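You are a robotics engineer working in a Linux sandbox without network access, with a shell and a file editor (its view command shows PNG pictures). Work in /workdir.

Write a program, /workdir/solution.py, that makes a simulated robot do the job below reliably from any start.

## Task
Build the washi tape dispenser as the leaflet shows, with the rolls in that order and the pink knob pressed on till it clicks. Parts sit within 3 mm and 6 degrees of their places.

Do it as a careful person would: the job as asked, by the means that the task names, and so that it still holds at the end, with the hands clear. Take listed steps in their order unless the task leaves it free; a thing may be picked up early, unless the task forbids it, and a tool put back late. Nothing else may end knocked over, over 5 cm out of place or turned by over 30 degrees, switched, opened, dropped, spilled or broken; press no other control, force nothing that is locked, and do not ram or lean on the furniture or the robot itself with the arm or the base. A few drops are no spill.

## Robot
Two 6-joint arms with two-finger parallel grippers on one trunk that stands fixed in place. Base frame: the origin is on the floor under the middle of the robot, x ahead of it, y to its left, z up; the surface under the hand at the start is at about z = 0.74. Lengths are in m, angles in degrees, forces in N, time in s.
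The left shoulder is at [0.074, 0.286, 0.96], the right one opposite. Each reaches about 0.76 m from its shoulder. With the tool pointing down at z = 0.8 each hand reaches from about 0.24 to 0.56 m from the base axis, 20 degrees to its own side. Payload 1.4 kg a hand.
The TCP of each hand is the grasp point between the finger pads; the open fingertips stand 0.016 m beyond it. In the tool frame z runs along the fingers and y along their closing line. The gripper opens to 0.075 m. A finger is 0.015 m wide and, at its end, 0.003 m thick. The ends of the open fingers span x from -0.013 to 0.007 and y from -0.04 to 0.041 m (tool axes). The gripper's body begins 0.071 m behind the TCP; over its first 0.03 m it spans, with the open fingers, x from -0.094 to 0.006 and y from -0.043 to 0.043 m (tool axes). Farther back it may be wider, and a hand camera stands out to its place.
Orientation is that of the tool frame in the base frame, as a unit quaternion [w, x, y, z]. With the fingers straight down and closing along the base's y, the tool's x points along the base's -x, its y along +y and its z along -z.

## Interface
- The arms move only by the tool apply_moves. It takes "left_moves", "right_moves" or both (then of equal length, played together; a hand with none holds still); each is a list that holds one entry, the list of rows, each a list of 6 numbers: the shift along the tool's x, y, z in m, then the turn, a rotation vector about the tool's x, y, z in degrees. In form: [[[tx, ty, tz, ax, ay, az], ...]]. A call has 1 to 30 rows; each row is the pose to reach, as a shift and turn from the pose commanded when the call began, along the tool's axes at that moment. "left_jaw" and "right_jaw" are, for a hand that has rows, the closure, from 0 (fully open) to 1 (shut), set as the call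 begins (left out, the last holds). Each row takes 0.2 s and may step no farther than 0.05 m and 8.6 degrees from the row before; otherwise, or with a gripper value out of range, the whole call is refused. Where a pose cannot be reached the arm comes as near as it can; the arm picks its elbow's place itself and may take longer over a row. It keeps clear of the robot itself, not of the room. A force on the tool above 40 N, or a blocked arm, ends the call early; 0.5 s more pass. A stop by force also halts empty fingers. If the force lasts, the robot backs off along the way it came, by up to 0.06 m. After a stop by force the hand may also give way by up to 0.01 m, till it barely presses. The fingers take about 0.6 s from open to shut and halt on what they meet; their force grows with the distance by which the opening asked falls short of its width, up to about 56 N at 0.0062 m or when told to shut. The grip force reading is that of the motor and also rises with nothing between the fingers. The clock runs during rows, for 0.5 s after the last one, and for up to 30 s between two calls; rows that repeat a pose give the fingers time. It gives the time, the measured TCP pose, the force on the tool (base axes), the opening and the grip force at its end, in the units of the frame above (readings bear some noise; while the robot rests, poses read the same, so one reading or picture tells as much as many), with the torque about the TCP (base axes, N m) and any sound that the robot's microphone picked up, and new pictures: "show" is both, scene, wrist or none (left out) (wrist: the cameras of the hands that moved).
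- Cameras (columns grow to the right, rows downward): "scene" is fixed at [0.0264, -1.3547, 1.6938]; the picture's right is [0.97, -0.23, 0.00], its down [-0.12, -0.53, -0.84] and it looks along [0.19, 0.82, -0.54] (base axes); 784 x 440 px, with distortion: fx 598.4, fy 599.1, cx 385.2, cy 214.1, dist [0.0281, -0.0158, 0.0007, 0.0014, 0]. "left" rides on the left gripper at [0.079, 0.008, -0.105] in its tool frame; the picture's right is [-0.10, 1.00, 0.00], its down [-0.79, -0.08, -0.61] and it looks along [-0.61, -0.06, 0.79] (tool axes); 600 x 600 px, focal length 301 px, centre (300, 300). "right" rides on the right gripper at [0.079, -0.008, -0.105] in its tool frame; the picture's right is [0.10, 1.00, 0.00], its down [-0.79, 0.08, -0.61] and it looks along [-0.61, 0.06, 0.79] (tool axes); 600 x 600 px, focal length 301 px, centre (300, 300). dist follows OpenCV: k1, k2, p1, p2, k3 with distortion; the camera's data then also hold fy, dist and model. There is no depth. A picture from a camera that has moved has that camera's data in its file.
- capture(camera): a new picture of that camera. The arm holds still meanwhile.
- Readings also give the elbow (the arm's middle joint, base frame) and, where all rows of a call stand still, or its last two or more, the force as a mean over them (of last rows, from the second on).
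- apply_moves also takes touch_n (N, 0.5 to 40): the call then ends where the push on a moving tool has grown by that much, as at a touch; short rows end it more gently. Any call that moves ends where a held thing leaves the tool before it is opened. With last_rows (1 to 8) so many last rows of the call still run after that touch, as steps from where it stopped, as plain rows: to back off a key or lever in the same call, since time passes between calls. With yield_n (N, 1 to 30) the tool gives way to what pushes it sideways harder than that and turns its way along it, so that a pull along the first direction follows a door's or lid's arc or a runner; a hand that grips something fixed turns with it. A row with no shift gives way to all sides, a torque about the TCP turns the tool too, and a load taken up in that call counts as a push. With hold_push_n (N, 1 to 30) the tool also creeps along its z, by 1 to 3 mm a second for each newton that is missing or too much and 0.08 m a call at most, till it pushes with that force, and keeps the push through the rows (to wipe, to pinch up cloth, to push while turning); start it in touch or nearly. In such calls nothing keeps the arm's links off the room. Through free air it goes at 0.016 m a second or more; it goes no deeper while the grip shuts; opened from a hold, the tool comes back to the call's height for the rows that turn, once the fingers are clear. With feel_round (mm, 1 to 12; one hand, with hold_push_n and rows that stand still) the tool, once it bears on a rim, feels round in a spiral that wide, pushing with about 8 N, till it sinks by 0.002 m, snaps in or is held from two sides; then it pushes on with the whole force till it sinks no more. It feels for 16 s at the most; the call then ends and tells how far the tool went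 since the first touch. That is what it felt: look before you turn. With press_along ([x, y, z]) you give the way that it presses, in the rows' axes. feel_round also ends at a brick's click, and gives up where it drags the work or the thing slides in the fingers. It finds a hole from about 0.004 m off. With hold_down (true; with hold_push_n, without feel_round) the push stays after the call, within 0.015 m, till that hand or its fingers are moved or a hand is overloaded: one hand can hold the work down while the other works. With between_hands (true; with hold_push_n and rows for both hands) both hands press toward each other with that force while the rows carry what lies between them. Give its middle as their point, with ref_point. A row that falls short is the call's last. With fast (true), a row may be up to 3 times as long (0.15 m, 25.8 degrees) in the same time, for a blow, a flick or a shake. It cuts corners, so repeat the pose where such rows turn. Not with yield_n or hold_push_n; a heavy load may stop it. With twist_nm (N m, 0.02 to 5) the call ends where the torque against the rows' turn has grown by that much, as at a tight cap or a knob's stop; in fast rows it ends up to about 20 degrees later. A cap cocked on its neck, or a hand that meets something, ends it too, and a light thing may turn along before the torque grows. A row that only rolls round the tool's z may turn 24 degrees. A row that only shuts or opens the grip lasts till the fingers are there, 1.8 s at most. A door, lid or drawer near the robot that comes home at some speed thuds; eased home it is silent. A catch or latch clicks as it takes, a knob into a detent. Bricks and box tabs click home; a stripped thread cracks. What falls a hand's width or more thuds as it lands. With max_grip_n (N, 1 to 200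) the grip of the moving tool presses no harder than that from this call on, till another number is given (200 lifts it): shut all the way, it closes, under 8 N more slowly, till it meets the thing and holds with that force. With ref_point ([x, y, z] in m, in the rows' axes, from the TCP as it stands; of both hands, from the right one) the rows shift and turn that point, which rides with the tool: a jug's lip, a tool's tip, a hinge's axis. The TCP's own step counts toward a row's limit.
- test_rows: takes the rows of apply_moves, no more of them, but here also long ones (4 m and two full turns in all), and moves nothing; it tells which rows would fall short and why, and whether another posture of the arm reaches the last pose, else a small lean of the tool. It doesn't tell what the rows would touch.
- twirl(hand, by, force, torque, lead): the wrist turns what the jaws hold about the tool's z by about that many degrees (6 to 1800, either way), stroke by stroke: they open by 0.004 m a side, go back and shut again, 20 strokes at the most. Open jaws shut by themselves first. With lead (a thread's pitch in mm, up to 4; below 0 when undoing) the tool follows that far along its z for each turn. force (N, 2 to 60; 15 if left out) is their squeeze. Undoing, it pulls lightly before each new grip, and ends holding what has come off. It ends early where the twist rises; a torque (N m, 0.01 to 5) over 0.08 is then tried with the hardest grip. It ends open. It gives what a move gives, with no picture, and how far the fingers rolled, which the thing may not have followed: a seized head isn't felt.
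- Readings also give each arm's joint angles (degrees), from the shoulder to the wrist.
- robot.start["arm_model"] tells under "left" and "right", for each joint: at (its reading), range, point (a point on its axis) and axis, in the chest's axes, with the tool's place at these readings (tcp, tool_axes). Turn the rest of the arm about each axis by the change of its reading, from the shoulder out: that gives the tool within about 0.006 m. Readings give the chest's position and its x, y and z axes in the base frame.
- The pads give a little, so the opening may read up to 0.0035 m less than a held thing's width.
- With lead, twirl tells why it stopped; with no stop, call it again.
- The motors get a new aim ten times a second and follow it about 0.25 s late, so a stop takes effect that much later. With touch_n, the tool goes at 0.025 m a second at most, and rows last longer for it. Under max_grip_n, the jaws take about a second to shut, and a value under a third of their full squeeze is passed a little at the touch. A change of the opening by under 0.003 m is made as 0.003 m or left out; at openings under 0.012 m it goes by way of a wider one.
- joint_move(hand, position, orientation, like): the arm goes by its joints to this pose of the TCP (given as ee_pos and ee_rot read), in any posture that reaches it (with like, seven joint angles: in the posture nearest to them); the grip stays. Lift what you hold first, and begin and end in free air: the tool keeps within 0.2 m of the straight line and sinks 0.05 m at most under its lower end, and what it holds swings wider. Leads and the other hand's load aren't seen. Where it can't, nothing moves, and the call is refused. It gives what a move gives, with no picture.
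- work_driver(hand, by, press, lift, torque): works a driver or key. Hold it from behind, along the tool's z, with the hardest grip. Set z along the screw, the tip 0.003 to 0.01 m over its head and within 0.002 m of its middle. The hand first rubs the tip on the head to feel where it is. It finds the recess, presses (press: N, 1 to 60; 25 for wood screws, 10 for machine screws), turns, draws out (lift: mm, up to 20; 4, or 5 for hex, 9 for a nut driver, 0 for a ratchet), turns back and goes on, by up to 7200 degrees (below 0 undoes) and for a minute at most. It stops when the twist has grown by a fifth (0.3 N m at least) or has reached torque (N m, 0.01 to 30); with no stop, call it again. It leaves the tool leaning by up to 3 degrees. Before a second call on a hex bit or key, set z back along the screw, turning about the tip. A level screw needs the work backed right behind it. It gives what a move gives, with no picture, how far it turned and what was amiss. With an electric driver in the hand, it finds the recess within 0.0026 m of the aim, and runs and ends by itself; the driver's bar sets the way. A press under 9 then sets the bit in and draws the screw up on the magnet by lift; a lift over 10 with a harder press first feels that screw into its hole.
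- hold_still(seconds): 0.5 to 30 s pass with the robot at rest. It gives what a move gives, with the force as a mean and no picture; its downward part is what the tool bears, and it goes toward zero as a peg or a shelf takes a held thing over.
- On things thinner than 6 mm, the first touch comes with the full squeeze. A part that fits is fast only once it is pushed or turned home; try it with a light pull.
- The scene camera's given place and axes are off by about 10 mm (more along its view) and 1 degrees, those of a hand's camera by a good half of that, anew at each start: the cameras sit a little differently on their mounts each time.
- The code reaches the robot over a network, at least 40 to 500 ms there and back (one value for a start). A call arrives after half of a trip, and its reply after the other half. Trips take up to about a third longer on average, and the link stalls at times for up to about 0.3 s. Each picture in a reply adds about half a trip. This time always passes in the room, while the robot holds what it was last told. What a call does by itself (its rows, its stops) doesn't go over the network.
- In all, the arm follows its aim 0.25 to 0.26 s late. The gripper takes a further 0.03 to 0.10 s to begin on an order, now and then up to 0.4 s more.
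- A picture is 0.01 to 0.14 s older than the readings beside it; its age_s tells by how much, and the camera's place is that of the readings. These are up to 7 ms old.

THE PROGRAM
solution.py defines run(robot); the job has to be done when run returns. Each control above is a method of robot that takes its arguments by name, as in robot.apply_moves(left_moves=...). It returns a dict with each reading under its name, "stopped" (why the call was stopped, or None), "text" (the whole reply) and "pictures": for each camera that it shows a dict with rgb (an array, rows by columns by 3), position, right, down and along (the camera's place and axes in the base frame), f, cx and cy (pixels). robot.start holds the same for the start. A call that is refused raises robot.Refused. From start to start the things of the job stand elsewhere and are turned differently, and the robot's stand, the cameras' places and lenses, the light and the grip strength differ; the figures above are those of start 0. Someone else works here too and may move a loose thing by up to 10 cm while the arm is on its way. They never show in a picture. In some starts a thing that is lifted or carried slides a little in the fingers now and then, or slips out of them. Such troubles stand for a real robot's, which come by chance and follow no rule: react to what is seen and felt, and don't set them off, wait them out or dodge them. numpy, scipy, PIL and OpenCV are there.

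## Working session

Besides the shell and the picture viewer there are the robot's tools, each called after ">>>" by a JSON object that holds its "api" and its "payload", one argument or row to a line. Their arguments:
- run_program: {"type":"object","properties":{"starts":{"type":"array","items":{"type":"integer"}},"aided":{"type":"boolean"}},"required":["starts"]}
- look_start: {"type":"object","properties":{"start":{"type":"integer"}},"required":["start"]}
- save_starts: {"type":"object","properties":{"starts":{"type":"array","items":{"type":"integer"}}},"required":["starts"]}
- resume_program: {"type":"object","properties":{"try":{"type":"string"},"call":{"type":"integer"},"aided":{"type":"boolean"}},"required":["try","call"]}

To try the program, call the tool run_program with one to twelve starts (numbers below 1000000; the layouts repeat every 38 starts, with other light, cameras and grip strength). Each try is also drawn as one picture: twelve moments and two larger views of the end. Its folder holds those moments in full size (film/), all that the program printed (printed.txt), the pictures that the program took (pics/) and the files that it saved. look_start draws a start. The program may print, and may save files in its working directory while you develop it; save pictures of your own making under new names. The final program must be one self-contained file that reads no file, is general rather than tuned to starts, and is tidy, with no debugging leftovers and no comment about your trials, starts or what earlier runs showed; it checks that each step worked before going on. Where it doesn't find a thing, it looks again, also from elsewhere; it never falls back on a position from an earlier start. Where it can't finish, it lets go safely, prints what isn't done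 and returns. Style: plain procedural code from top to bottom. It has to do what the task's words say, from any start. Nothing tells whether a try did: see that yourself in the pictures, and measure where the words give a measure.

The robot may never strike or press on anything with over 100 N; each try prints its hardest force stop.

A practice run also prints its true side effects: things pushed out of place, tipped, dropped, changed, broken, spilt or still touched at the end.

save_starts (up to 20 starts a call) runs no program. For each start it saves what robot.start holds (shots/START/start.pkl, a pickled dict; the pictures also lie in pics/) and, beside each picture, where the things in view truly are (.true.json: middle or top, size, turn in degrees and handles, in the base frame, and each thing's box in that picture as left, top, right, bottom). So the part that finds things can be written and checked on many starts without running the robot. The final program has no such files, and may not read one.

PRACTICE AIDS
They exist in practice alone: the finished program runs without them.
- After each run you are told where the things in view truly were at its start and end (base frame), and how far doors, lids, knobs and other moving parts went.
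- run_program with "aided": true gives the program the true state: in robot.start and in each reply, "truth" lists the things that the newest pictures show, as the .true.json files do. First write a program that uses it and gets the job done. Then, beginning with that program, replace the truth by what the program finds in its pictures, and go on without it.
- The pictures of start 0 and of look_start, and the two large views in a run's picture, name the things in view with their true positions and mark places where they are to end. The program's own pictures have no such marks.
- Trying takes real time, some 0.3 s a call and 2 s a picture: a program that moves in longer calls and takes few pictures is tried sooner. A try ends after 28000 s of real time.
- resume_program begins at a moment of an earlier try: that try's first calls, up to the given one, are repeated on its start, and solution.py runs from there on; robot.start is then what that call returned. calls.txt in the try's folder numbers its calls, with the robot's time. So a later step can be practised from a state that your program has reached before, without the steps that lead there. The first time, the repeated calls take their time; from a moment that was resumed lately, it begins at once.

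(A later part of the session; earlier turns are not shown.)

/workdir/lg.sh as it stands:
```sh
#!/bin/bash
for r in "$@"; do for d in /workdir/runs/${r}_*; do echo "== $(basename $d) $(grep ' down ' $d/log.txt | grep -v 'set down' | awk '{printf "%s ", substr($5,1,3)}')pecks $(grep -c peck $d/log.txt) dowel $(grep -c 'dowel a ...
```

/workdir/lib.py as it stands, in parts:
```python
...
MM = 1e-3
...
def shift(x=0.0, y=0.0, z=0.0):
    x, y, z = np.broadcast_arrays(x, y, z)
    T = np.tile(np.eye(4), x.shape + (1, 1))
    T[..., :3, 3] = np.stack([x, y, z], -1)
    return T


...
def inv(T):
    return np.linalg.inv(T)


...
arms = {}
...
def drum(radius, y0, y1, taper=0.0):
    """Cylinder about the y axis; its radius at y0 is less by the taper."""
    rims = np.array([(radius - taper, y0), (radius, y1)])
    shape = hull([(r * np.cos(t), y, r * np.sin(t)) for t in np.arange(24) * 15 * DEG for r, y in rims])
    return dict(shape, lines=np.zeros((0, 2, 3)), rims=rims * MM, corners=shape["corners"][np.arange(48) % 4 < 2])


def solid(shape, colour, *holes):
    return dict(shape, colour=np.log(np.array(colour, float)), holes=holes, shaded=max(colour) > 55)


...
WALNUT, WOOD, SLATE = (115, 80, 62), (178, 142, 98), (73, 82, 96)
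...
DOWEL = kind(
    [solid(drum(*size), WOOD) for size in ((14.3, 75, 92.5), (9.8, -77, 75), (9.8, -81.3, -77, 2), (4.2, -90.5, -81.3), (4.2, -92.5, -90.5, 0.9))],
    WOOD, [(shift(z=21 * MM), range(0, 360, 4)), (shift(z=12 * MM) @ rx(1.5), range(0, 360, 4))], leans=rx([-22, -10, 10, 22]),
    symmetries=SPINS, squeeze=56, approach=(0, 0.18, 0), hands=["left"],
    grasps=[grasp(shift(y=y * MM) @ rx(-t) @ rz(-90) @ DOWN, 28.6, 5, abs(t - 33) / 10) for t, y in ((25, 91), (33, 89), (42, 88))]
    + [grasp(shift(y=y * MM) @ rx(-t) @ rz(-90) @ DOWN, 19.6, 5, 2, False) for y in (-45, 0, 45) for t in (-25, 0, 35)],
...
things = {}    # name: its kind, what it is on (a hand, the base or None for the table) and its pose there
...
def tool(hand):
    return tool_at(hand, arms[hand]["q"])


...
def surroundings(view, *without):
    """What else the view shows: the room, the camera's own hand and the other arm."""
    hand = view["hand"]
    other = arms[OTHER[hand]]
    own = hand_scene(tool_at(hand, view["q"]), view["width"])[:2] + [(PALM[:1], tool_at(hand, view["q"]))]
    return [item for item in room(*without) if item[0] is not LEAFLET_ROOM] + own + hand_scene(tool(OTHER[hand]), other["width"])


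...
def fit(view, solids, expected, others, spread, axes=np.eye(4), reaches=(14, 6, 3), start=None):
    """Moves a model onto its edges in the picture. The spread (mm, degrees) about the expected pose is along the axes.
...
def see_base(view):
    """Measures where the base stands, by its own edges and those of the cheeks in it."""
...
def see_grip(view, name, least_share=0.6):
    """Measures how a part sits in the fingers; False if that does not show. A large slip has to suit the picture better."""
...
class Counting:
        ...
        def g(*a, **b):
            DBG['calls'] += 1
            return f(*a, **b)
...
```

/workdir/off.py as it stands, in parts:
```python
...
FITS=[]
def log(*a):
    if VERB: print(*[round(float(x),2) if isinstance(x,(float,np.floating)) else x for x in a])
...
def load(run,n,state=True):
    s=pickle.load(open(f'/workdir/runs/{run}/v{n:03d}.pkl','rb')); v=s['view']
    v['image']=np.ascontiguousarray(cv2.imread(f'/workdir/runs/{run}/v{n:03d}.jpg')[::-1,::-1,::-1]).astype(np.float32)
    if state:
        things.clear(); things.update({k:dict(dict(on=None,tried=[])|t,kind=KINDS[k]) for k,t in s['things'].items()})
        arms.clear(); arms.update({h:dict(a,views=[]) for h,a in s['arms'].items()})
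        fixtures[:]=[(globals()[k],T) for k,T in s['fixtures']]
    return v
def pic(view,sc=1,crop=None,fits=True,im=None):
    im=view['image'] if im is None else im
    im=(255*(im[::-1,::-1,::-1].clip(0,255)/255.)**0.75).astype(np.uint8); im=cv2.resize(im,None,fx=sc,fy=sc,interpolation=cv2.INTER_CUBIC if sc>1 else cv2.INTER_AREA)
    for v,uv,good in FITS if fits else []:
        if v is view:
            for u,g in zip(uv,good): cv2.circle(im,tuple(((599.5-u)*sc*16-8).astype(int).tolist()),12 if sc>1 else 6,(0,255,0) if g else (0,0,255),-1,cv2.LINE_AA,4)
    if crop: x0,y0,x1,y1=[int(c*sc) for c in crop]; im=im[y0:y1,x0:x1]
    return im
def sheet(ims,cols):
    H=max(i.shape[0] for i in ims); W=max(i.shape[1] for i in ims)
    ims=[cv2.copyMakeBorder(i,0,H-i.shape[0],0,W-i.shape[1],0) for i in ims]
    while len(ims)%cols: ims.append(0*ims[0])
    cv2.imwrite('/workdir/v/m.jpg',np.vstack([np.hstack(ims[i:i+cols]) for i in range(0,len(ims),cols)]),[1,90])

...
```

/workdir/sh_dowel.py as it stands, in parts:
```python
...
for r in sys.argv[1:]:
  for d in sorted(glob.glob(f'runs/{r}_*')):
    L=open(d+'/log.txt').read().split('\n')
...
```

View /workdir/v/m.jpg

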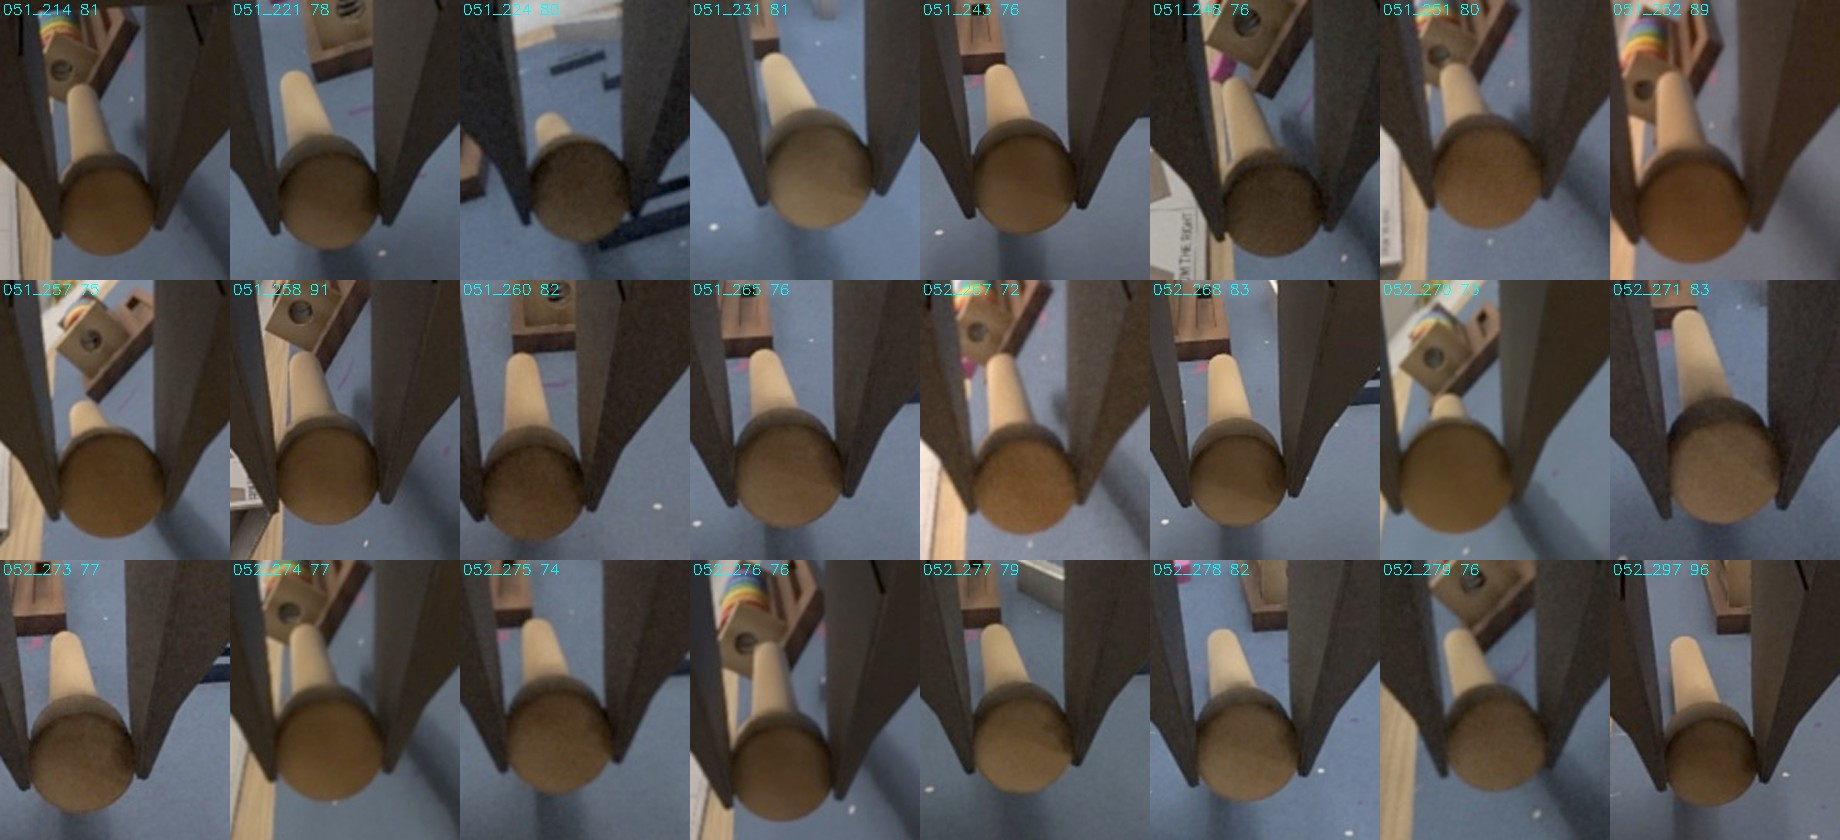

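```bash
cd /workdir; for r in 051_start251 052_start274; do echo == $r; awk '/plan dowel/{f=1} /plan knob/{f=0} f' runs/$r/log.txt | grep -v "VIEW\|wide" | sed 's/ [0-9]*s [0-9]*r//' | cut -c1-110 | tr -s ' ' | tail -n +9; done
```

```text
== 051_start251
[334] base 0.8 [-0.38 -2.09 0.74 -0.18 0.33 -0.03]
[334] grip dowel 0.72 [ 0.19 0.04 -0.34 0.03 -0.01 0.05]
[334] dowel at 0.16 [ -6.16 161.69 -1.58 0.11 0.32 0.08] [-0.1 0.4 -0.6]
[336] still moving [-0.01 0.07 0.07 -0.41 0.03 0.32]
[337] base 0.79 [-0.62 -2.02 -0.43 0.1 -0. -0.05]
[337] dowel at 0.14 [ -0.44 157.85 -4.82 1.96 0.57 1.3 ] [-0.4 3. -0.3]
[340] base 0.8 [-0.19 -1.17 -0.25 0.02 0.39 0.05]
[340] dowel at 0.14 [ -1.15 158.82 -3.25 2.06 0.36 1.16] [-0.6 1.7 0.8]
[343] base 0.76 [ 0.44 -1.55 -0.47 -0.07 -0.07 -0.48]
[343] dowel at 0.14 [ -0.86 160.32 -2.9 2.65 0.52 1.53] [0.3 2.8 0.2]
[346] base 0.76 [ 0.26 -2.61 -0.25 -0.04 0.05 -0. ]
[346] dowel at 0.14 [ 0.53 162.46 -5.09 2.27 -0.02 1.3 ] [ 0.4 3.7 -0.6]
[349] still moving [-0.01 0.1 0.11 -0.5 -0. 0.22]
[350] base 0.8 [ 0.11 -1.84 -0.01 -0.07 0.17 -0.15]
[350] dowel at 0.14 [ 1.2 164.18 -6.39 3.02 0.2 1.72] [0.4 4. 0. ]
[353] base 0.76 [-0.65 -0.34 -0.02 -0.03 -0. 0.27]
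[353] dowel at 0.14 [ 1.33 163.89 -6.16 2.95 0.27 1.37] [0.2 3.2 0.2]
[356] base 0.8 [ 0.12 -0.24 0.28 -0.02 -0.09 -0.1 ]
[356] dowel at 0.14 [ -0.11 164.19 -4.62 3.27 0.59 1.53] [-0.4 4.4 0. ]
[359] still moving [-0.04 0.04 0.11 -0.45 0.08 0.27]
[360] base 0.77 [-0.1 0.04 -0.46 0.05 0.14 0. ]
[360] dowel at 0.14 [ 0.94 163.74 -6.07 3.22 0.11 1.73] [0.7 3.7 0.4]
[363] still moving [-0. 0.09 0.11 -0.51 0. 0.35]
[364] base 0.84 [ 0.52 2.97 0.28 -0.06 -0.03 0.65]
[364] dowel at 0.14 [ 2.83 140.22 -3.4 -0.01 0.14 -0.02] [ 1.4 -0.3 -1.2]
[366] base 0.91 [ 0.06 1.29 0.55 0.1 -0.13 -0.04]
[366] dowel at 0.11 [ 1.2 112.44 -1.95 0.7 -0.1 0.64] [ 1.7 -0.1 -0.6]
[368] base 0.87 [ 0.6 -3.47 0.19 0.26 0.17 -0.07]
[368] dowel at 0.08 [ 0.86 85.94 -1.16 0.57 -0.31 0.78] [ 0.6 0.4 -0.7]
[371] base 0.86 [ 0.16 0.99 -0.8 -0.51 -0.21 -0.16]
[371] dowel at 0.08 [ 1.05 80.4 -0.66 0.56 0.33 0.51] [-0.3 0.5 0.6]
[373] base 0.82 [-0.47 1.38 0.13 -0.17 0.12 0.07]
[373] dowel at 0.05 [ 2.17 48.62 -0.69 0.38 -0.28 0.1 ] [ 0.3 -0.6 0.5]
[375] base 0.95 [ 0.09 5.78 1.22 0.46 0.22 -0.16]
[375] dowel at 0.03 [ 0.99 21.93 -1.18 0.18 -0.8 0.79] [0.1 1.3 0.6]
[377] base 0.88 [-0.33 0.97 1.21 0.14 -0.09 0.14]
[377] dowel at 0.01 [ 2.06 16.87 -1.9 0.22 -0.41 0.49] [-0.5 0.8 -0.4]
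[379] dowel at 0 [ 1.1 4.63 -2.59 0.71 0.05 0.46] [-0.5 0.4 0.9]
[380] still moving [ 0.04 -0.17 0.4 -0.45 -0.18 -0.07]
[381] measure right cheek 0.81 0.89 0.89 [ 0.72 -0.33 -0.16] [-0.65 -1.3 -0.48]
[381] peg 1.26 [-0.65 -1.3 -0.48]
[383] STATE 383
== 052_start274
[300] grip dowel 0.7 [ 0.1 -0.14 -0.15 -0.01 -0.03 -0.02]
[300] dowel at 0.16 [ -3.68 159.75 1.28 0.48 0.48 0.07] [ 1.3 -0.2 -1.7]
[302] base 0.76 [-0.97 -1.64 -0.2 0.17 0.47 0.13]
[302] dowel at 0.14 [ -1.94 157.31 -3.89 2.1 0.01 0.37] [ 0.1 3.5 -0.5]
[305] base 0.73 [-0.14 -1.24 -0.45 0.08 0.11 0.01]
[305] dowel at 0.14 [ -0.21 158.01 -3.74 2.56 0.2 0.36] [ 0.3 3.4 -1.1]
[308] still moving [-0.04 0.07 0.12 -0.44 0.08 0.26]
[309] base 0.76 [ 0.03 -1.9 0.05 -0.1 0.2 -0.34]
[309] dowel at 0.14 [ -0.21 160.14 -3.94 3.2 -0.08 0.41] [0.8 4. 0. ]
[312] still moving [-0.03 0.05 0.12 -0.43 0.1 0.12]
[313] base 0.73 [ 0.36 -1.49 -0.05 -0.06 -0.02 -0.14]
[313] dowel at 0.14 [ -1.96 161.27 -3.9 3.13 0.23 0.44] [ 0.7 2.9 -0.9]
[316] still moving [-0.01 0.08 0.12 -0.45 0.04 0.11]
[317] base 0.8 [ 0.11 -0.19 -0.57 0.01 -0.09 0.53]
[317] dowel at 0.14 [ 2.51 145.03 -3.25 0.17 -0.03 -0.23] [ 0.4 1.4 -0.5]
[319] still moving [-0.01 0.1 0.15 -0.55 0.04 0.22]
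[320] base 0.8 [ 0.11 0.68 0.16 -0.05 0.1 0.11]
[320] dowel at 0.11 [ 2.86 113.71 -1.83 0.74 -0.45 -0.04] [ 1.1 0.8 -0.1]
[323] still moving [-0.04 0.1 0.13 -0.51 0.09 0.13]
[324] base 0.85 [ 0.19 0.41 -0.03 0.12 0.17 -0.54]
[324] dowel at 0.11 [ 0.15 112.44 -1.6 1.19 -0.63 0.92] [1.1 0.7 0.9]
[326] base 0.86 [ 0.86 -1.22 0.22 -0.18 0.05 -0. ]
[326] dowel at 0.08 [ 0.88 81.49 -0.77 0.47 -0.46 -0.01] [ 0.4 0.8 -0.3]
[328] base 0.86 [ 0.31 1.76 0.77 -0.19 0.09 -0.5 ]
[328] dowel at 0.05 [ 1.41 48.3 -0.67 0.93 -0.07 0.15] [-0.3 0.1 -0.3]
[330] base 0.93 [ 0.24 1.31 -0.01 0.17 0.11 -0.16]
[330] dowel at 0.03 [ 2.24 30.74 -1.06 0.83 -0.65 0.6 ] [-2.9 2.6 2.7]
[333] base 0.93 [ 0.01 0.56 0.3 -0.03 -0.05 -0. ]
[333] dowel at 0.03 [ 0.44 27.08 -0.18 0.37 -0.5 0.16] [0.1 1.2 0.6]
[335] base 0.92 [-0.53 1.9 0.6 0.28 -0.14 0.38]
[335] dowel at 0.01 [ 0.96 17.21 -1.77 0.15 0.08 0.21] [-0.9 -0.2 0.6]
[337] dowel at 0 [ 2.33 6.54 -2.13 1.21 -0.71 0.34] [ 0. 2.3 -0.5]
[338] measure right cheek 0.68 0.98 0.96 [1.16 0.06 0.81] [-0.29 -4.68 -0.01]
[338] peg 1.05 [-0.29 -4.68 -0.01]
[340] base 0.92 [ 0.33 1.29 1.36 -0.49 0.04 -0.04]
[341] dowel at 0 [ 0.86 5.74 -2.07 0.39 -0. 0.57] [-3.5 2.7 3.1]
[342] measure right cheek 0.69 0.97 0.96 [ 1.24 -0.57 0.28] [-0.7 -7.55 -0.33]
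[342] peg 1.05 [-0.7 -7.55 -0.33]
[344] base 0.91 [-0.12 0.04 -0.45 -0.08 0.05 -0.14]
[345] dowel at 0 [ 1.41 4.22 -2.78 1.18 -0.22 0.33] [-2.9 2. 2.4]
[346] measure right cheek 0.63 0.97 0.93 [ 0.91 -0.14 0.61] [-0.43 -7.32 -0.22]
[346] peg 1.03 [-0.43 -7.32 -0.22]
[348] base 0.9 [ 0.26 -0.25 0.3 -0.02 -0.07 0.06]
[349] dowel at 0 [ 0.48 4.54 -2.55 1.2 0. 0.01] [-2.1 2.1 2.6]
[350] measure right cheek 0.69 0.97 0.98 [ 0.76 -0.28 0.01] [-0.63 -7.49 -0.32]
[350] peg 1.05 [-0.63 -7.49 -0.32]
[352] base 0.88 [ 0.08 -0.5 -0.69 0.04 0.13 -0.26]
[353] dowel at 0 [ 2.21 4.04 -2.96 1.62 -0.44 0.81] [-3.8 2.9 3.4]
[354] measure right cheek 0.58 0.96 0.93 [ 2. -0.15 0.69] [-0.13 -6.71 -0.18]
[354] peg 1.03 [-0.13 -6.71 -0.18]
[356] base 0.88 [ 0.2 0.34 0.68 -0.04 -0.04 0.01]
[357] dowel at 0 [ 1.29 4.42 -2.1 1.02 -0.37 0.36] [-2.4 1.6 2.7]
[358] measure right cheek 0.79 0.95 0.89 [ 6.31 -0.19 0.41] [-0.46 -5.59 -0.97]
[358] peg 1.06 [-0.46 -5.59 -0.97]
[360] base 0.92 [ 0.49 0.48 0.08 0.1 -0.11 0.06]
[361] dowel at 0 [ 2.18 3.86 -2.34 0.55 -0.11 0.97] [-3.1 3.6 2.5]
[362] measure right cheek 0.71 0.97 0.92 [ 3.94 0.57 -0.03] [-0.2 -7.37 -0.42]
[362] peg 1.09 [-0.2 -7.37 -0.42]
[364] base 0.85 [ 0.1 -1.36 -0.41 -0.2 0.19 -0.41]
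[365] dowel at 0 [ 3.95 4.22 -3.15 1.43 -0.62 0.64] [-2.4 3.3 3. ]
[366] still moving [ 0.01 -0.13 0.35 -0.41 -0.04 -0.15]
[367] measure right cheek 0.66 0.96 0.94 [ 5.89 -0.08 0.41] [-0.17 -7.26 -0.41]
[367] peg 1.22 [-0.17 -7.26 -0.41]
[369] base 0.89 [ 0.12 0.51 0.54 0.11 -0.03 -0.11]
[370] dowel at 0 [ 1.28 3.67 -3.7 1.77 0.03 0.93] [-4.2 3.5 2.3]
[371] measure right cheek 0.54 0.95 0.96 [ 2.23 -0.23 0.56] [-0.31 -7.54 -0.54]
[371] peg 1.07 [-0.31 -7.54 -0.54]
[373] base 0.88 [ 0.07 0.05 -0.15 0. -0.03 -0.03]
[374] dowel at 0 [ 2.92 3.73 -1.8 0.24 -0.24 0.59] [-3.8 3. 2.6]
[375] measure right cheek 0.69 0.98 0.93 [4.31 0.1 0.51] [-0.36 -8.26 -0.44]
[375] peg 1.13 [-0.36 -8.26 -0.44]
[377] base 0.89 [ 0.01 -0.29 -0.17 0.04 0.01 -0.13]
[378] dowel at 0 [ 1.11 2.23 -2.94 1.6 -0.26 -0.18] [-3. 1.8 1.3]
[379] measure right cheek 0.75 0.89 0.92 [ 1.79 -0.67 0.29] [-0.4 -2.86 -0.73]
[379] peg 2.02 [-0.4 -2.86 -0.73]
[381] STATE 381
```

```bash
cd /workdir; cat src/b_shapes.py | sed -n 1,137p; cat src/d_world.py | sed -n 95,289p
```

```text
# ---------------------------------------------------------------- shapes (given in mm, kept in m)

def hull(corners):
    """Convex shape: its faces as A p <= b, and its edges."""
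    corners = np.array(corners, float) * MM
    found = ConvexHull(corners)
    planes, lines = found.equations, []
    for i, (triangle, neighbours) in enumerate(zip(found.simplices, found.neighbors)):
        for k, j in enumerate(neighbours):
            if j > i and planes[i, :3] @ planes[j, :3] < 0.999:
                lines.append(corners[np.delete(triangle, k)])
    planes = np.unique(planes.round(7), axis=0)
    middle = corners.mean(0)
    return dict(A=planes[:, :3], b=-planes[:, 3], lines=np.array(lines), rims=(), origin=np.zeros(3), corners=corners,
                middle=middle, radius=np.linalg.norm(corners - middle, axis=1).max())


def box(xs, ys, zs):
    return hull([(x, y, z) for x in xs for y in ys for z in zs])


def drum(radius, y0, y1, taper=0.0):
    """Cylinder about the y axis; its radius at y0 is less by the taper."""
    rims = np.array([(radius - taper, y0), (radius, y1)])
    shape = hull([(r * np.cos(t), y, r * np.sin(t)) for t in np.arange(24) * 15 * DEG for r, y in rims])
    return dict(shape, lines=np.zeros((0, 2, 3)), rims=rims * MM, corners=shape["corners"][np.arange(48) % 4 < 2])


def solid(shape, colour, *holes):
    return dict(shape, colour=np.log(np.array(colour, float)), holes=holes, shaded=max(colour) > 55)


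def moved(shape, by):
    return dict(shape, b=shape["b"] + shape["A"] @ by, holes=[moved(hole, by) for hole in shape.get("holes", ())],
                **{key: shape[key] + by for key in ("lines", "origin", "corners", "middle")})


def outline(solids, gap, eye=None):
    """Points along all edges and their directions; seen from an eye, the flanks of cylinders too."""
    lines, points, tangents = [], [], []
    for body in solids:
        for shape in (body, *body["holes"]):
            lines += list(shape["lines"])
            for r, y in shape["rims"]:
                t = np.linspace(0, 2 * np.pi, int(2 * np.pi * r / gap) + 4, endpoint=False)
                points.append(shape["origin"] + np.c_[r * np.cos(t), 0 * t + y, r * np.sin(t)])
                tangents.append(np.c_[-np.sin(t), 0 * t, np.cos(t)])
        if eye is not None and len(body["rims"]):
            x, _, z = eye - body["origin"]
            for t in np.arctan2(z, x) + np.array([1, -1]) * np.arccos(min(1, body["rims"][1, 0] / np.hypot(x, z))):
                lines.append(body["origin"] + [[r * np.cos(t), y, r * np.sin(t)] for r, y in body["rims"]])
    for a, b in lines:
        length = np.linalg.norm(b - a)
        n = max(1, int(length / gap))
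        points.append(a + np.outer(np.arange(n) + 0.5, b - a) / n)
        tangents.append(np.tile((b - a) / length, (n, 1)))
    return np.vstack(points), np.vstack(tangents)


def skin(solids, gap):
    """Points that stand for some solids in collision checks."""
    return np.vstack([outline(solids, gap)[0]] + [body["corners"] for body in solids])


def outside(shape, points):
    return (points @ shape["A"].T - shape["b"]).max(-1)


def passage(shape, eye, rays, grow=0.0):
    """Where rays enter and leave a convex shape, and by which faces."""
    slope = rays @ shape["A"].T
    slope[abs(slope) < 1e-9] = 1e-9
    t = (shape["b"] + grow - shape["A"] @ eye) / slope
    enter, leave = np.where(slope < 0, t, -np.inf), np.where(slope > 0, t, np.inf)
    return enter.max(1), leave.min(1), enter.argmax(1), leave.argmin(1)


def cast(scene, eye, rays):
    """Depth, log colour and index of what rays meet in a scene, which is a list of (solids, pose)."""
    depth, owner = np.full(len(rays), np.inf), np.full(len(rays), -1)
    colour = np.tile(np.log(WOOD), (len(rays), 1))
    for index, (solids, T) in enumerate(scene):
        R = T[:3, :3]
        start, ways = R.T @ (eye - T[:3, 3]), rays @ R
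        for body in solids:
            to = body["middle"] - start
            i = np.flatnonzero(to @ to - (ways @ to) ** 2 < body["radius"] ** 2)
            if not len(i):
                continue
            t, leave, face, _ = passage(body, start, ways[i])
            normal = body["A"][face]
            for hole in body["holes"]:
                t0, t1, _, face = passage(hole, start, ways[i], 1e-6)
                through = (t0 <= t) & (t < t1)
                t, normal = np.where(through, t1, t), np.where(through[:, None], -hole["A"][face], normal)
            hit = (t > 0) & (t < leave) & (t < depth[i])
            light = np.interp(normal[hit] @ R[2], [-1, 0, 1], [0.35, 0.48, 1]) if body["shaded"] else 1
            depth[i[hit]], owner[i[hit]] = t[hit], index
            colour[i[hit]] = body["colour"] + np.log(light)[..., None]
    return depth, colour, owner


# ---------------------------------------------------------------- the hand and the room

WALNUT, WOOD, SLATE = (115, 80, 62), (178, 142, 98), (73, 82, 96)
WHITE, PAPER, BLACK = (195, 184, 174), (230, 220, 205), (30, 30, 30)
FULL_OPENING = 0.075

FINGER_CUTS = [[(-6.8, 0.1, 16), (4.7, 0.1, 16), (5.3, 2.7, 16), (-6.8, 2.7, 16)],
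               [(-29.9, 0.7, -11), (5.0, 0.1, -11), (5.3, 7.5, -11), (-29.9, 5, -11)],
               [(-46.6, 2.1, -29), (5.2, 0.1, -45), (5.5, 21.5, -45), (-46.6, 12, -29)],
               [(-95, 2, -52), (-95, 2, -64), (5.2, 0.1, -64), (5.5, 26, -64), (-95, 22, -64)]]
FINGERS = {s: [solid(hull(np.array(a + b) * [1, s, 1]), BLACK) for a, b in zip(FINGER_CUTS, FINGER_CUTS[1:])]
           for s in (1, -1)}
PALM = [solid(box((-95, 9), (-46, 46), (-101, -63)), BLACK), solid(box((-74, -14), (-30, 30), (-196, -101)), BLACK),
        solid(box((0, 70), (-14, 14), (-112, -92)), BLACK), solid(box((68, 94), (-20, 20), (-126, -100)), BLACK)]
WRIST = [solid(box((-90, 40), (-32, 32), (-32, 105)), BLACK)]
ARM_LINK = [solid(box((-70, 30), (-32, 32), (-270, 30)), WHITE)]
FINGER_SKIN = {s: np.vstack([skin(FINGERS[s][:2], 7 * MM), skin(FINGERS[s][2:], 20 * MM)]) for s in (1, -1)}
PALM_SKIN, WRIST_SKIN, LINK_SKIN = skin(PALM, 20 * MM), skin(WRIST, 35 * MM), skin(ARM_LINK, 50 * MM)

PLATFORM = [solid(box((-100, 158), (-430, 430), (-200, -85)), BLACK)]
TABLE = [solid(box((-450, 600), (-800, 800), (-100, -10)), WOOD)]
BOARD = [solid(box((-211, 119), (-400, 400), (-10, -4)), SLATE)]
LEAFLET = [solid(hull([(x, y, z) for y in (-210, 210) for x, z in ((0, 0), (134, 265), (135, 265), (1, 0))]), PAPER)]
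LEAFLET_ROOM = [solid(hull([(x, y, z) for y in (-230, 230) for x, z in ((-8, 0), (130, 275), (200, 275), (200, 0))]), PAPER)]
BOARD_TOP, BOARD_THICKNESS = 0.746, 6 * MM


def hand_scene(tool, width):
    return [(FINGERS[s], tool @ shift(y=s * width / 2)) for s in (1, -1)] + [(PALM, tool)]


def hand_skin(width):
    return np.vstack([FINGER_SKIN[s] + [0, s * width / 2, 0] for s in (1, -1)] + [PALM_SKIN])
    _, forearm, wrist, tools = [arm["true_foot"] @ link for link in links(q + arm["offsets"])]
    points = np.concatenate([carry(wrist, WRIST_SKIN), carry(forearm, LINK_SKIN)], -2)
    gap = np.minimum(hand_clearance(tools, width, scene), clearance(points, scene).min(-1) - 0.01)
    return gap if load is None else np.minimum(gap, clearance(carry(tools, load), scene).min(-1))


def load_of(hand):
    held = things.get(held_by(hand))
    return held and carry(held["pose"], held["kind"]["skin"])


# ---------------------------------------------------------------- moving

FRICTION = np.array([0.29, 0.40, 0.25, 0.28, 0.22, 0.22]) * DEG  # by so much a joint trails its aim
STIFFNESS = np.array([75, 75, 75, 14, 12, 10])  # N m per radian
BACKLASH = np.array([0.12, 0, 0, 0, 0, 0]) * DEG


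class Failed(Exception):
    """A step did not work."""


def read_pose(reply, hand):
    w, x, y, z = reply[hand + "_ee_rot"]
    T = shift(*reply[hand + "_ee_pos"])
    T[:3, :3] = Rotation.from_quat([x, y, z, w]).as_matrix()
    return T


def read_camera(picture):
    T = shift(*picture["position"])
    T[:3, :3] = Rotation.from_matrix(np.c_[picture["right"], picture["down"], picture["along"]]).as_matrix()
    return T


def note(reply):
    """Takes in the readings of a reply. A picture's data give the tool's turn with more digits."""
    sounds.append(str(reply.get("heard", "")))
    for hand, arm in arms.items():
        T = read_pose(reply, hand)
        if hand in reply["pictures"]:
            T[:3, :3] = read_camera(reply["pictures"][hand])[:3, :3] @ arm["given_mount"][:3, :3].T
        arm["motors"] = angles(inv(arm["foot"]) @ T)
        arm["q"] = np.clip(arm["q"], arm["motors"] - BACKLASH, arm["motors"] + BACKLASH)
        arm["width"] = reply[hand + "_gripper_width"]
        arm["squeeze"] = reply[hand + "_grasp_force"]
        arm["force"] = np.array(reply[hand + "_contact_force"])


def take_aim(robot, hand):
    """Commands the arm to be where it is, so that the commanded pose is known."""
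    arm = arms[hand]
    T = arm["foot"] @ links(arm["motors"])[3]
    x, y, z, w = Rotation.from_matrix(T[:3, :3]).as_quat().tolist()
    arm["aim"] = arm["motors"]
    try:
        note(robot.joint_move(hand=hand, position=T[:3, 3].tolist(), orientation=[w, x, y, z]))
    except robot.Refused:
        pass


def rows_to(hand, aims):
    """The rows that take the arm's aim to these joint angles."""
    return [(unpose(inv(links(arms[hand]["aim"])[3]) @ links(aims)[3]) / ([1] * 3 + [DEG] * 3)).tolist()]


def send(robot, hand, aims, pace=1.0, rest=1, **options):
    """Sends the arm's aim through these joint angles, the slower the straighter its elbow is. Returns the last reply."""
    arm = arms[hand]
    pace = min(pace, 0.4) if held_by(hand) else pace
    way = [arm["aim"]]
    for aim in aims:
        bend = min(aim[2], way[-1][2]) - ELBOW_BEND
        stride, swing = 0.046 * pace, 8 * DEG * min(1, 2 * pace, max(0.3, bend / (45 * DEG)))
        for n in range(1, 200):
            steps = np.linspace(way[-1], aim, n + 1)
            poses = links(steps)[3]
            moves = unpose(inv(poses[:-1]) @ poses[1:]) / ([stride] * 3 + [swing] * 3)
            if max(np.linalg.norm(moves.reshape(-1, 3), axis=1).max(), abs(aim - way[-1]).max() / n / swing) <= 1:
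                break
        way += list(steps[1:])
    way = np.array(way[1:] + way[-1:] * rest)
    for first in range(0, len(way), 30):
        part = way[first:first + 30]
        reply = robot.apply_moves(**{hand + "_moves": rows_to(hand, part)}, **options)
        arm["aim"] = part[-1]
        note(reply)
        log_reply(hand, reply)
        if reply["stopped"]:
            arm["aim"] = arm["motors"]
        if "out of reach" in reply["text"]:
            take_aim(robot, hand)
            raise Failed("out of reach")
        name = held_by(hand)
        if name and (arm["width"] < things[name]["width"] - 5 * MM or "left the tool" in str(reply["stopped"])):
            lose(name)
            raise Failed(f"the {name} slipped out of the fingers")
        if reply["stopped"]:
            break
    return reply


def follow(robot, hand, path, **options):
    """Moves the joints along a path, aiming ahead by what their friction holds back."""
    arm = arms[hand]
    q, lead, aims = arm["q"], np.clip(arm["aim"] - arm["q"], -2 * FRICTION, 2 * FRICTION), []
    for target in path:
        way = np.sign(target - q) * (abs(target - q) > 0.03 * DEG)
        sticking = np.maximum(way * lead - FRICTION, 0) * np.exp(-abs(target - q) / (0.7 * DEG))
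        lead = np.where(way == 0, lead, way * (FRICTION + sticking))
        aims.append(target + lead)
        q = target
    return send(robot, hand, aims, **options)


def slide(robot, hand, T, **options):
    """Moves the tool in a straight line."""
    start = tool(hand)
    x = unpose(inv(start) @ T)
    path = angles_for(hand, between(start, T, int(np.linalg.norm(x[:3]) / 0.02 + np.linalg.norm(x[3:]) / 0.1) + 1))
    if leeway(hand, path).min() < min(-3, leeway(hand, arms[hand]["q"]) - 1):
        raise Failed("out of reach")
    return follow(robot, hand, path, **options)


def settle(robot, hand, T, within=0.7 * MM, tries=4):
    """Nudges the tool till the readings show it at T."""
    for _ in range(tries):
        if distance(tool(hand), T) < within:
            return
        slide(robot, hand, T)


def set_jaw(robot, hand, width, force=None):
    """Opens the fingers to a width; with a force, shuts them on what is between them."""
    options = {hand + "_jaw": float(np.clip(1 - width / FULL_OPENING, 0, 1)), "max_grip_n": force or 200}
    return send(robot, hand, [arms[hand]["aim"]], rest=5 if force else 1, **options)


def route(hand, goal):
    """Joint angles to pass through on a clear way to the joint angles goal."""
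    arm = arms[hand]
    start, scene, load = arm["q"], obstacles(hand), load_of(hand)
    ends = np.array([start, goal])
    end_gaps = arm_clearance(hand, ends, arm["width"], scene, load)
    tools = tool_at(hand, ends)
    raised = [angles_for(hand, shift(z=up) @ tools) for up in (0.03, 0.07, 0.12)]
    backed = [angles_for(hand, tools @ shift(z=-back)) for back in (0.04, 0.09)]
    ways = [[]] + [[(q[0] + q[1]) / 2] for q in raised] + [list(q) for q in raised + backed]
    ways += [[a[0], b[1]] for a in raised + backed for b in raised + backed if a is not b]
    for tuck in (0.2, 0.5, 1):
        ways += [[q[0], *q + tuck * (arm["park"] - q) * [0, 1, 1, 1, 0, 0], q[1]] for q in [ends] + raised + backed]
    best_gap, best = -1, None
    for way in ways:
        stops = np.array([start, *way, goal])
        if way and leeway(hand, stops[1:-1]).min() < 0:
            continue
        q = np.vstack([np.linspace(a, b, int(abs(b - a).max() / (2.5 * DEG)) + 3) for a, b in zip(stops, stops[1:])])
        away = np.linalg.norm(tool_at(hand, q)[:, None, :3, 3] - tools[:, :3, 3], axis=2)
        wanted = np.minimum(0.018, (end_gaps - MM + 0.15 * away).min(1))
        gap = (arm_clearance(hand, q, arm["width"], scene, load) - wanted).min()
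        if gap > best_gap:
            best_gap, best = gap, stops[1:]
        if gap >= 0:
            break
    if best_gap < -0.008:
        raise Failed("no clear way")
    return best


def travel(robot, hand, T):
    """Takes the tool to T, clear of all that is known."""
    goal = angles_for(hand, T)
    if leeway(hand, goal) < -1:
        raise Failed("out of reach")
    reply = follow(robot, hand, np.repeat(route(hand, goal), 2, axis=0), rest=0)
    if not reply["stopped"] and abs(arms[hand]["motors"] - goal).max() > DEG:
        reply = send(robot, hand, [arms[hand]["aim"]])
    if reply["stopped"]:
        raise Failed("stopped on the way: " + reply["stopped"])
    if distance(tool(hand), T) > 0.018:
        take_aim(robot, hand)
        raise Failed("the arm fell short")


def come_down(robot, hand, T):
    """Takes the tool to T, the last part of the way straight down."""
    above = shift(z=[0.03, 0.02, 0.01, 0]) @ T
    travel(robot, hand, above[np.argmax(leeway(hand, angles_for(hand, above)) > 0)])
    slide(robot, hand, T)


def park(robot, hand):
    if abs(arms[hand]["q"] - arms[hand]["park"]).max() > 3 * DEG:
        travel(robot, hand, tool_at(hand, arms[hand]["park"]))
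```

```bash
cd /workdir; cat > t_dowel.py <<'E'
exec(open('off.py').read())
import glob,re
def variant(f,shaded):
    S=[solid(drum(14.3,75,92.5),f*np.array(WOOD))]+DOWEL['solids'][1:]
    S[0]['shaded']=shaded
    return S
V={'old':DOWEL['solids'],'dark':variant(0.55,True),'flat':variant(0.4,False)}
res={k:[] for k in V}
for r in sys.argv[1:]:
  for d in sorted(glob.glob(f'runs/{r}_*')):
    L=open(d+'/log.txt').read().split('\n')
    idx=[i for i,l in enumerate(L) if 'dowel at 0.16' in l]
    if not idx: continue
    ns=[int(v.split('VIEW')[1].split()[0]) for v in [l for l in L[:idx[0]] if 'VIEW' in l][-3:]]
    line=d[5:].replace('start','')
    for key,S in V.items():
        DOWEL['solids']=S
        out=[];sh=[]
        for e in (-6,0,6):
            load(d[5:],ns[0]); P0=things['dowel']['pose']
            ray=(P0@shift(y=0.085))[:3,3]-arms['left']['mount'][:3,3]; ray/=np.linalg.norm(ray)
            P=shift(*(ray*e*MM))@P0
            for n in ns:
                v=load(d[5:],n); things['dowel']['pose']=P
                if n!=ns[0]:
                    try: see_base(v)
                    except Failed: pass
                FITS.clear(); see_grip(v,'dowel'); P=things['dowel']['pose']
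            out.append(((P@shift(y=0.085))[:3,3]-(P0@shift(y=0.085))[:3,3])@ray/MM); sh.append(max(g.mean() for _,_,g in FITS))
        res[key].append(np.ptp(out)); line+=f' | {key} {np.round(out,1)} {np.mean(sh):.2f}'
    print(line,flush=True)
print({k:(np.mean(v).round(2),np.max(v).round(1)) for k,v in res.items()})
E
(python3 t_dowel.py 051 > /tmp/a1.txt &  python3 t_dowel.py 052 > /tmp/a2.txt; wait); cat /tmp/a1.txt /tmp/a2.txt
```

```text
051_214 | old [-0.1 -0.1 -0. ] 0.81 | dark [-0.6  0.1  7.1] 0.79 | flat [6.5 6.6 6.8] 0.86
051_221 | old [2.9 3.3 2.9] 0.82 | dark [3.3 3.2 3.4] 0.94 | flat [3.5 3.4 3.5] 0.91
051_224 | old [-9.1 -0.4 -0.5] 0.69 | dark [0.4 0.5 0.5] 0.84 | flat [10.1 -0.3 11.3] 0.79
051_231 | old [3.6 3.6 3.7] 0.88 | dark [4.  3.9 4.1] 0.95 | flat [4.3 4.2 4.4] 0.91
051_243 | old [0.4 0.3 0.6] 0.80 | dark [0.2 0.1 0.3] 0.86 | flat [-0.1 -0.   0.2] 0.82
051_248 | old [1.6 1.8 2. ] 0.81 | dark [2.  2.2 2.8] 0.82 | flat [4.1 3.5 5.8] 0.82
051_251 | old [-1.7 -1.7  6.4] 0.69 | dark [1.4 1.4 1.4] 0.75 | flat [1.7 1.7 1.7] 0.85
051_252 | old [2.1 2.6 3.5] 0.69 | dark [3.2 2.9 4.3] 0.71 | flat [6.6 9.5 6.7] 0.84
051_257 | old [-7.1 -1.  -1.1] 0.74 | dark [-0.4 -0.4 -0.3] 0.86 | flat [1.7 1.6 2. ] 0.69
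051_258 | old [2.1 2.1 2.3] 0.82 | dark [2.1 2.1 2.4] 0.80 | flat [ 7.2 11.   8.5] 0.85
051_260 | old [-6.6  3.8  4.3] 0.77 | dark [3.7 3.7 3.7] 0.87 | flat [3.3 3.3 3.4] 0.82
051_265 | old [-0.6 -0.5 -0.4] 0.87 | dark [-0.6 -0.4 -0.4] 0.91 | flat [-0.6 -0.6 -0.5] 0.87
{'old': (np.float64(3.09), np.float64(10.9)), 'dark': (np.float64(0.92), np.float64(7.7)), 'flat': (np.float64(1.85), np.float64(11.6))}
052_267 | old [ 0.1  0.8 -0.4] 0.70 | dark [1.9 1.9 2.7] 0.74 | flat [2.3 2.3 2.4] 0.85
052_268 | old [4.9 4.9 5.2] 0.78 | dark [4.9 4.8 5.1] 0.87 | flat [4.7 4.5 4.8] 0.83
052_270 | old [-6.2 -2.7 -2.7] 0.73 | dark [-1.7 -1.2 -1.2] 0.70 | flat [-1.4 -0.2 -0.2] 0.71
052_271 | old [-0.7  6.   6.1] 0.69 | dark [-6.8 -6.8  5.3] 0.73 | flat [-6.4  0.5  5.7] 0.78
052_273 | old [-4.4  4.3  4.4] 0.73 | dark [4.3 4.3 4.4] 0.89 | flat [4.3 4.2 4.3] 0.85
052_274 | old [-0.8 -0.5 -0.6] 0.72 | dark [4.  3.9 4.3] 0.71 | flat [4.  4.  4.2] 0.78
052_275 | old [-1.8 -1.  -1.1] 0.79 | dark [-1.2 -1.  -1. ] 0.88 | flat [-1.4 -1.1 -0.9] 0.81
052_276 | old [1.1 1.1 1.3] 0.73 | dark [1.6 2.3 8.6] 0.74 | flat [7.5 9.2 8.5] 0.85
052_277 | old [-1.8 -1.4 -1.1] 0.83 | dark [-1.6 -1.4 -1.3] 0.85 | flat [-1.  -0.8 -0.5] 0.82
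052_278 | old [-2.2 -1.6 -1.8] 0.71 | dark [-2.1 -1.9 -1.9] 0.82 | flat [-1.8 -1.6 -1.6] 0.74
052_279 | old [-4.3 -2.5  3.5] 0.76 | dark [-1.1 -0.9 -0. ] 0.80 | flat [-0.4 -0.2  0.2] 0.84
052_297 | old [4.9 5.1 5.8] 0.87 | dark [4.9 4.7 5.1] 0.93 | flat [4.9 4.9 4.3] 0.92
{'old': (np.float64(2.66), np.float64(8.8)), 'dark': (np.float64(1.97), np.float64(12.2)), 'flat': (np.float64(1.52), np.float64(12.1))}
```

```bash
cd /workdir; cat > t_dowel2.py <<'E'
exec(open('off.py').read())
def variant(f,shaded):
    S=[solid(drum(14.3,75,92.5),f*np.array(WOOD))]+DOWEL['solids'][1:]
    S[0]['shaded']=shaded
    return S
S=variant(0.55,True); ims=[]
for run,n in (('051_start214',82),('052_start276',77),('052_start274',78),('052_start271',84)):
    v=load(run,n-1); P0=things['dowel']['pose']
    v=load(run,n); see_base(v); FITS.clear()
    ims.append(pic(v,3,(245,205,365,355)))
    ray=(P0@shift(y=0.085))[:3,3]-arms['left']['mount'][:3,3]; ray/=np.linalg.norm(ray)
    for e in (-7,-2,3,8):
        FITS.clear()
        T,sh=fit(v,S,tool('left')@shift(*(ray*e*MM))@P0,surroundings(v,'dowel'),(1.5,.7,1.5,1,3,1),tool('left'),(8,4,3))
        P=inv(tool('left'))@T
        im=pic(v,3,(245,205,365,355)).copy(); cv2.putText(im,f"{((P@shift(y=0.085))[:3,3]-(P0@shift(y=0.085))[:3,3])@ray/MM:.1f} {sh:.2f}",(2,18),0,0.6,(0,255,255),2); ims.append(im)
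sheet(ims,5)
E
python3 t_dowel2.py
```

```text
(no output)
```

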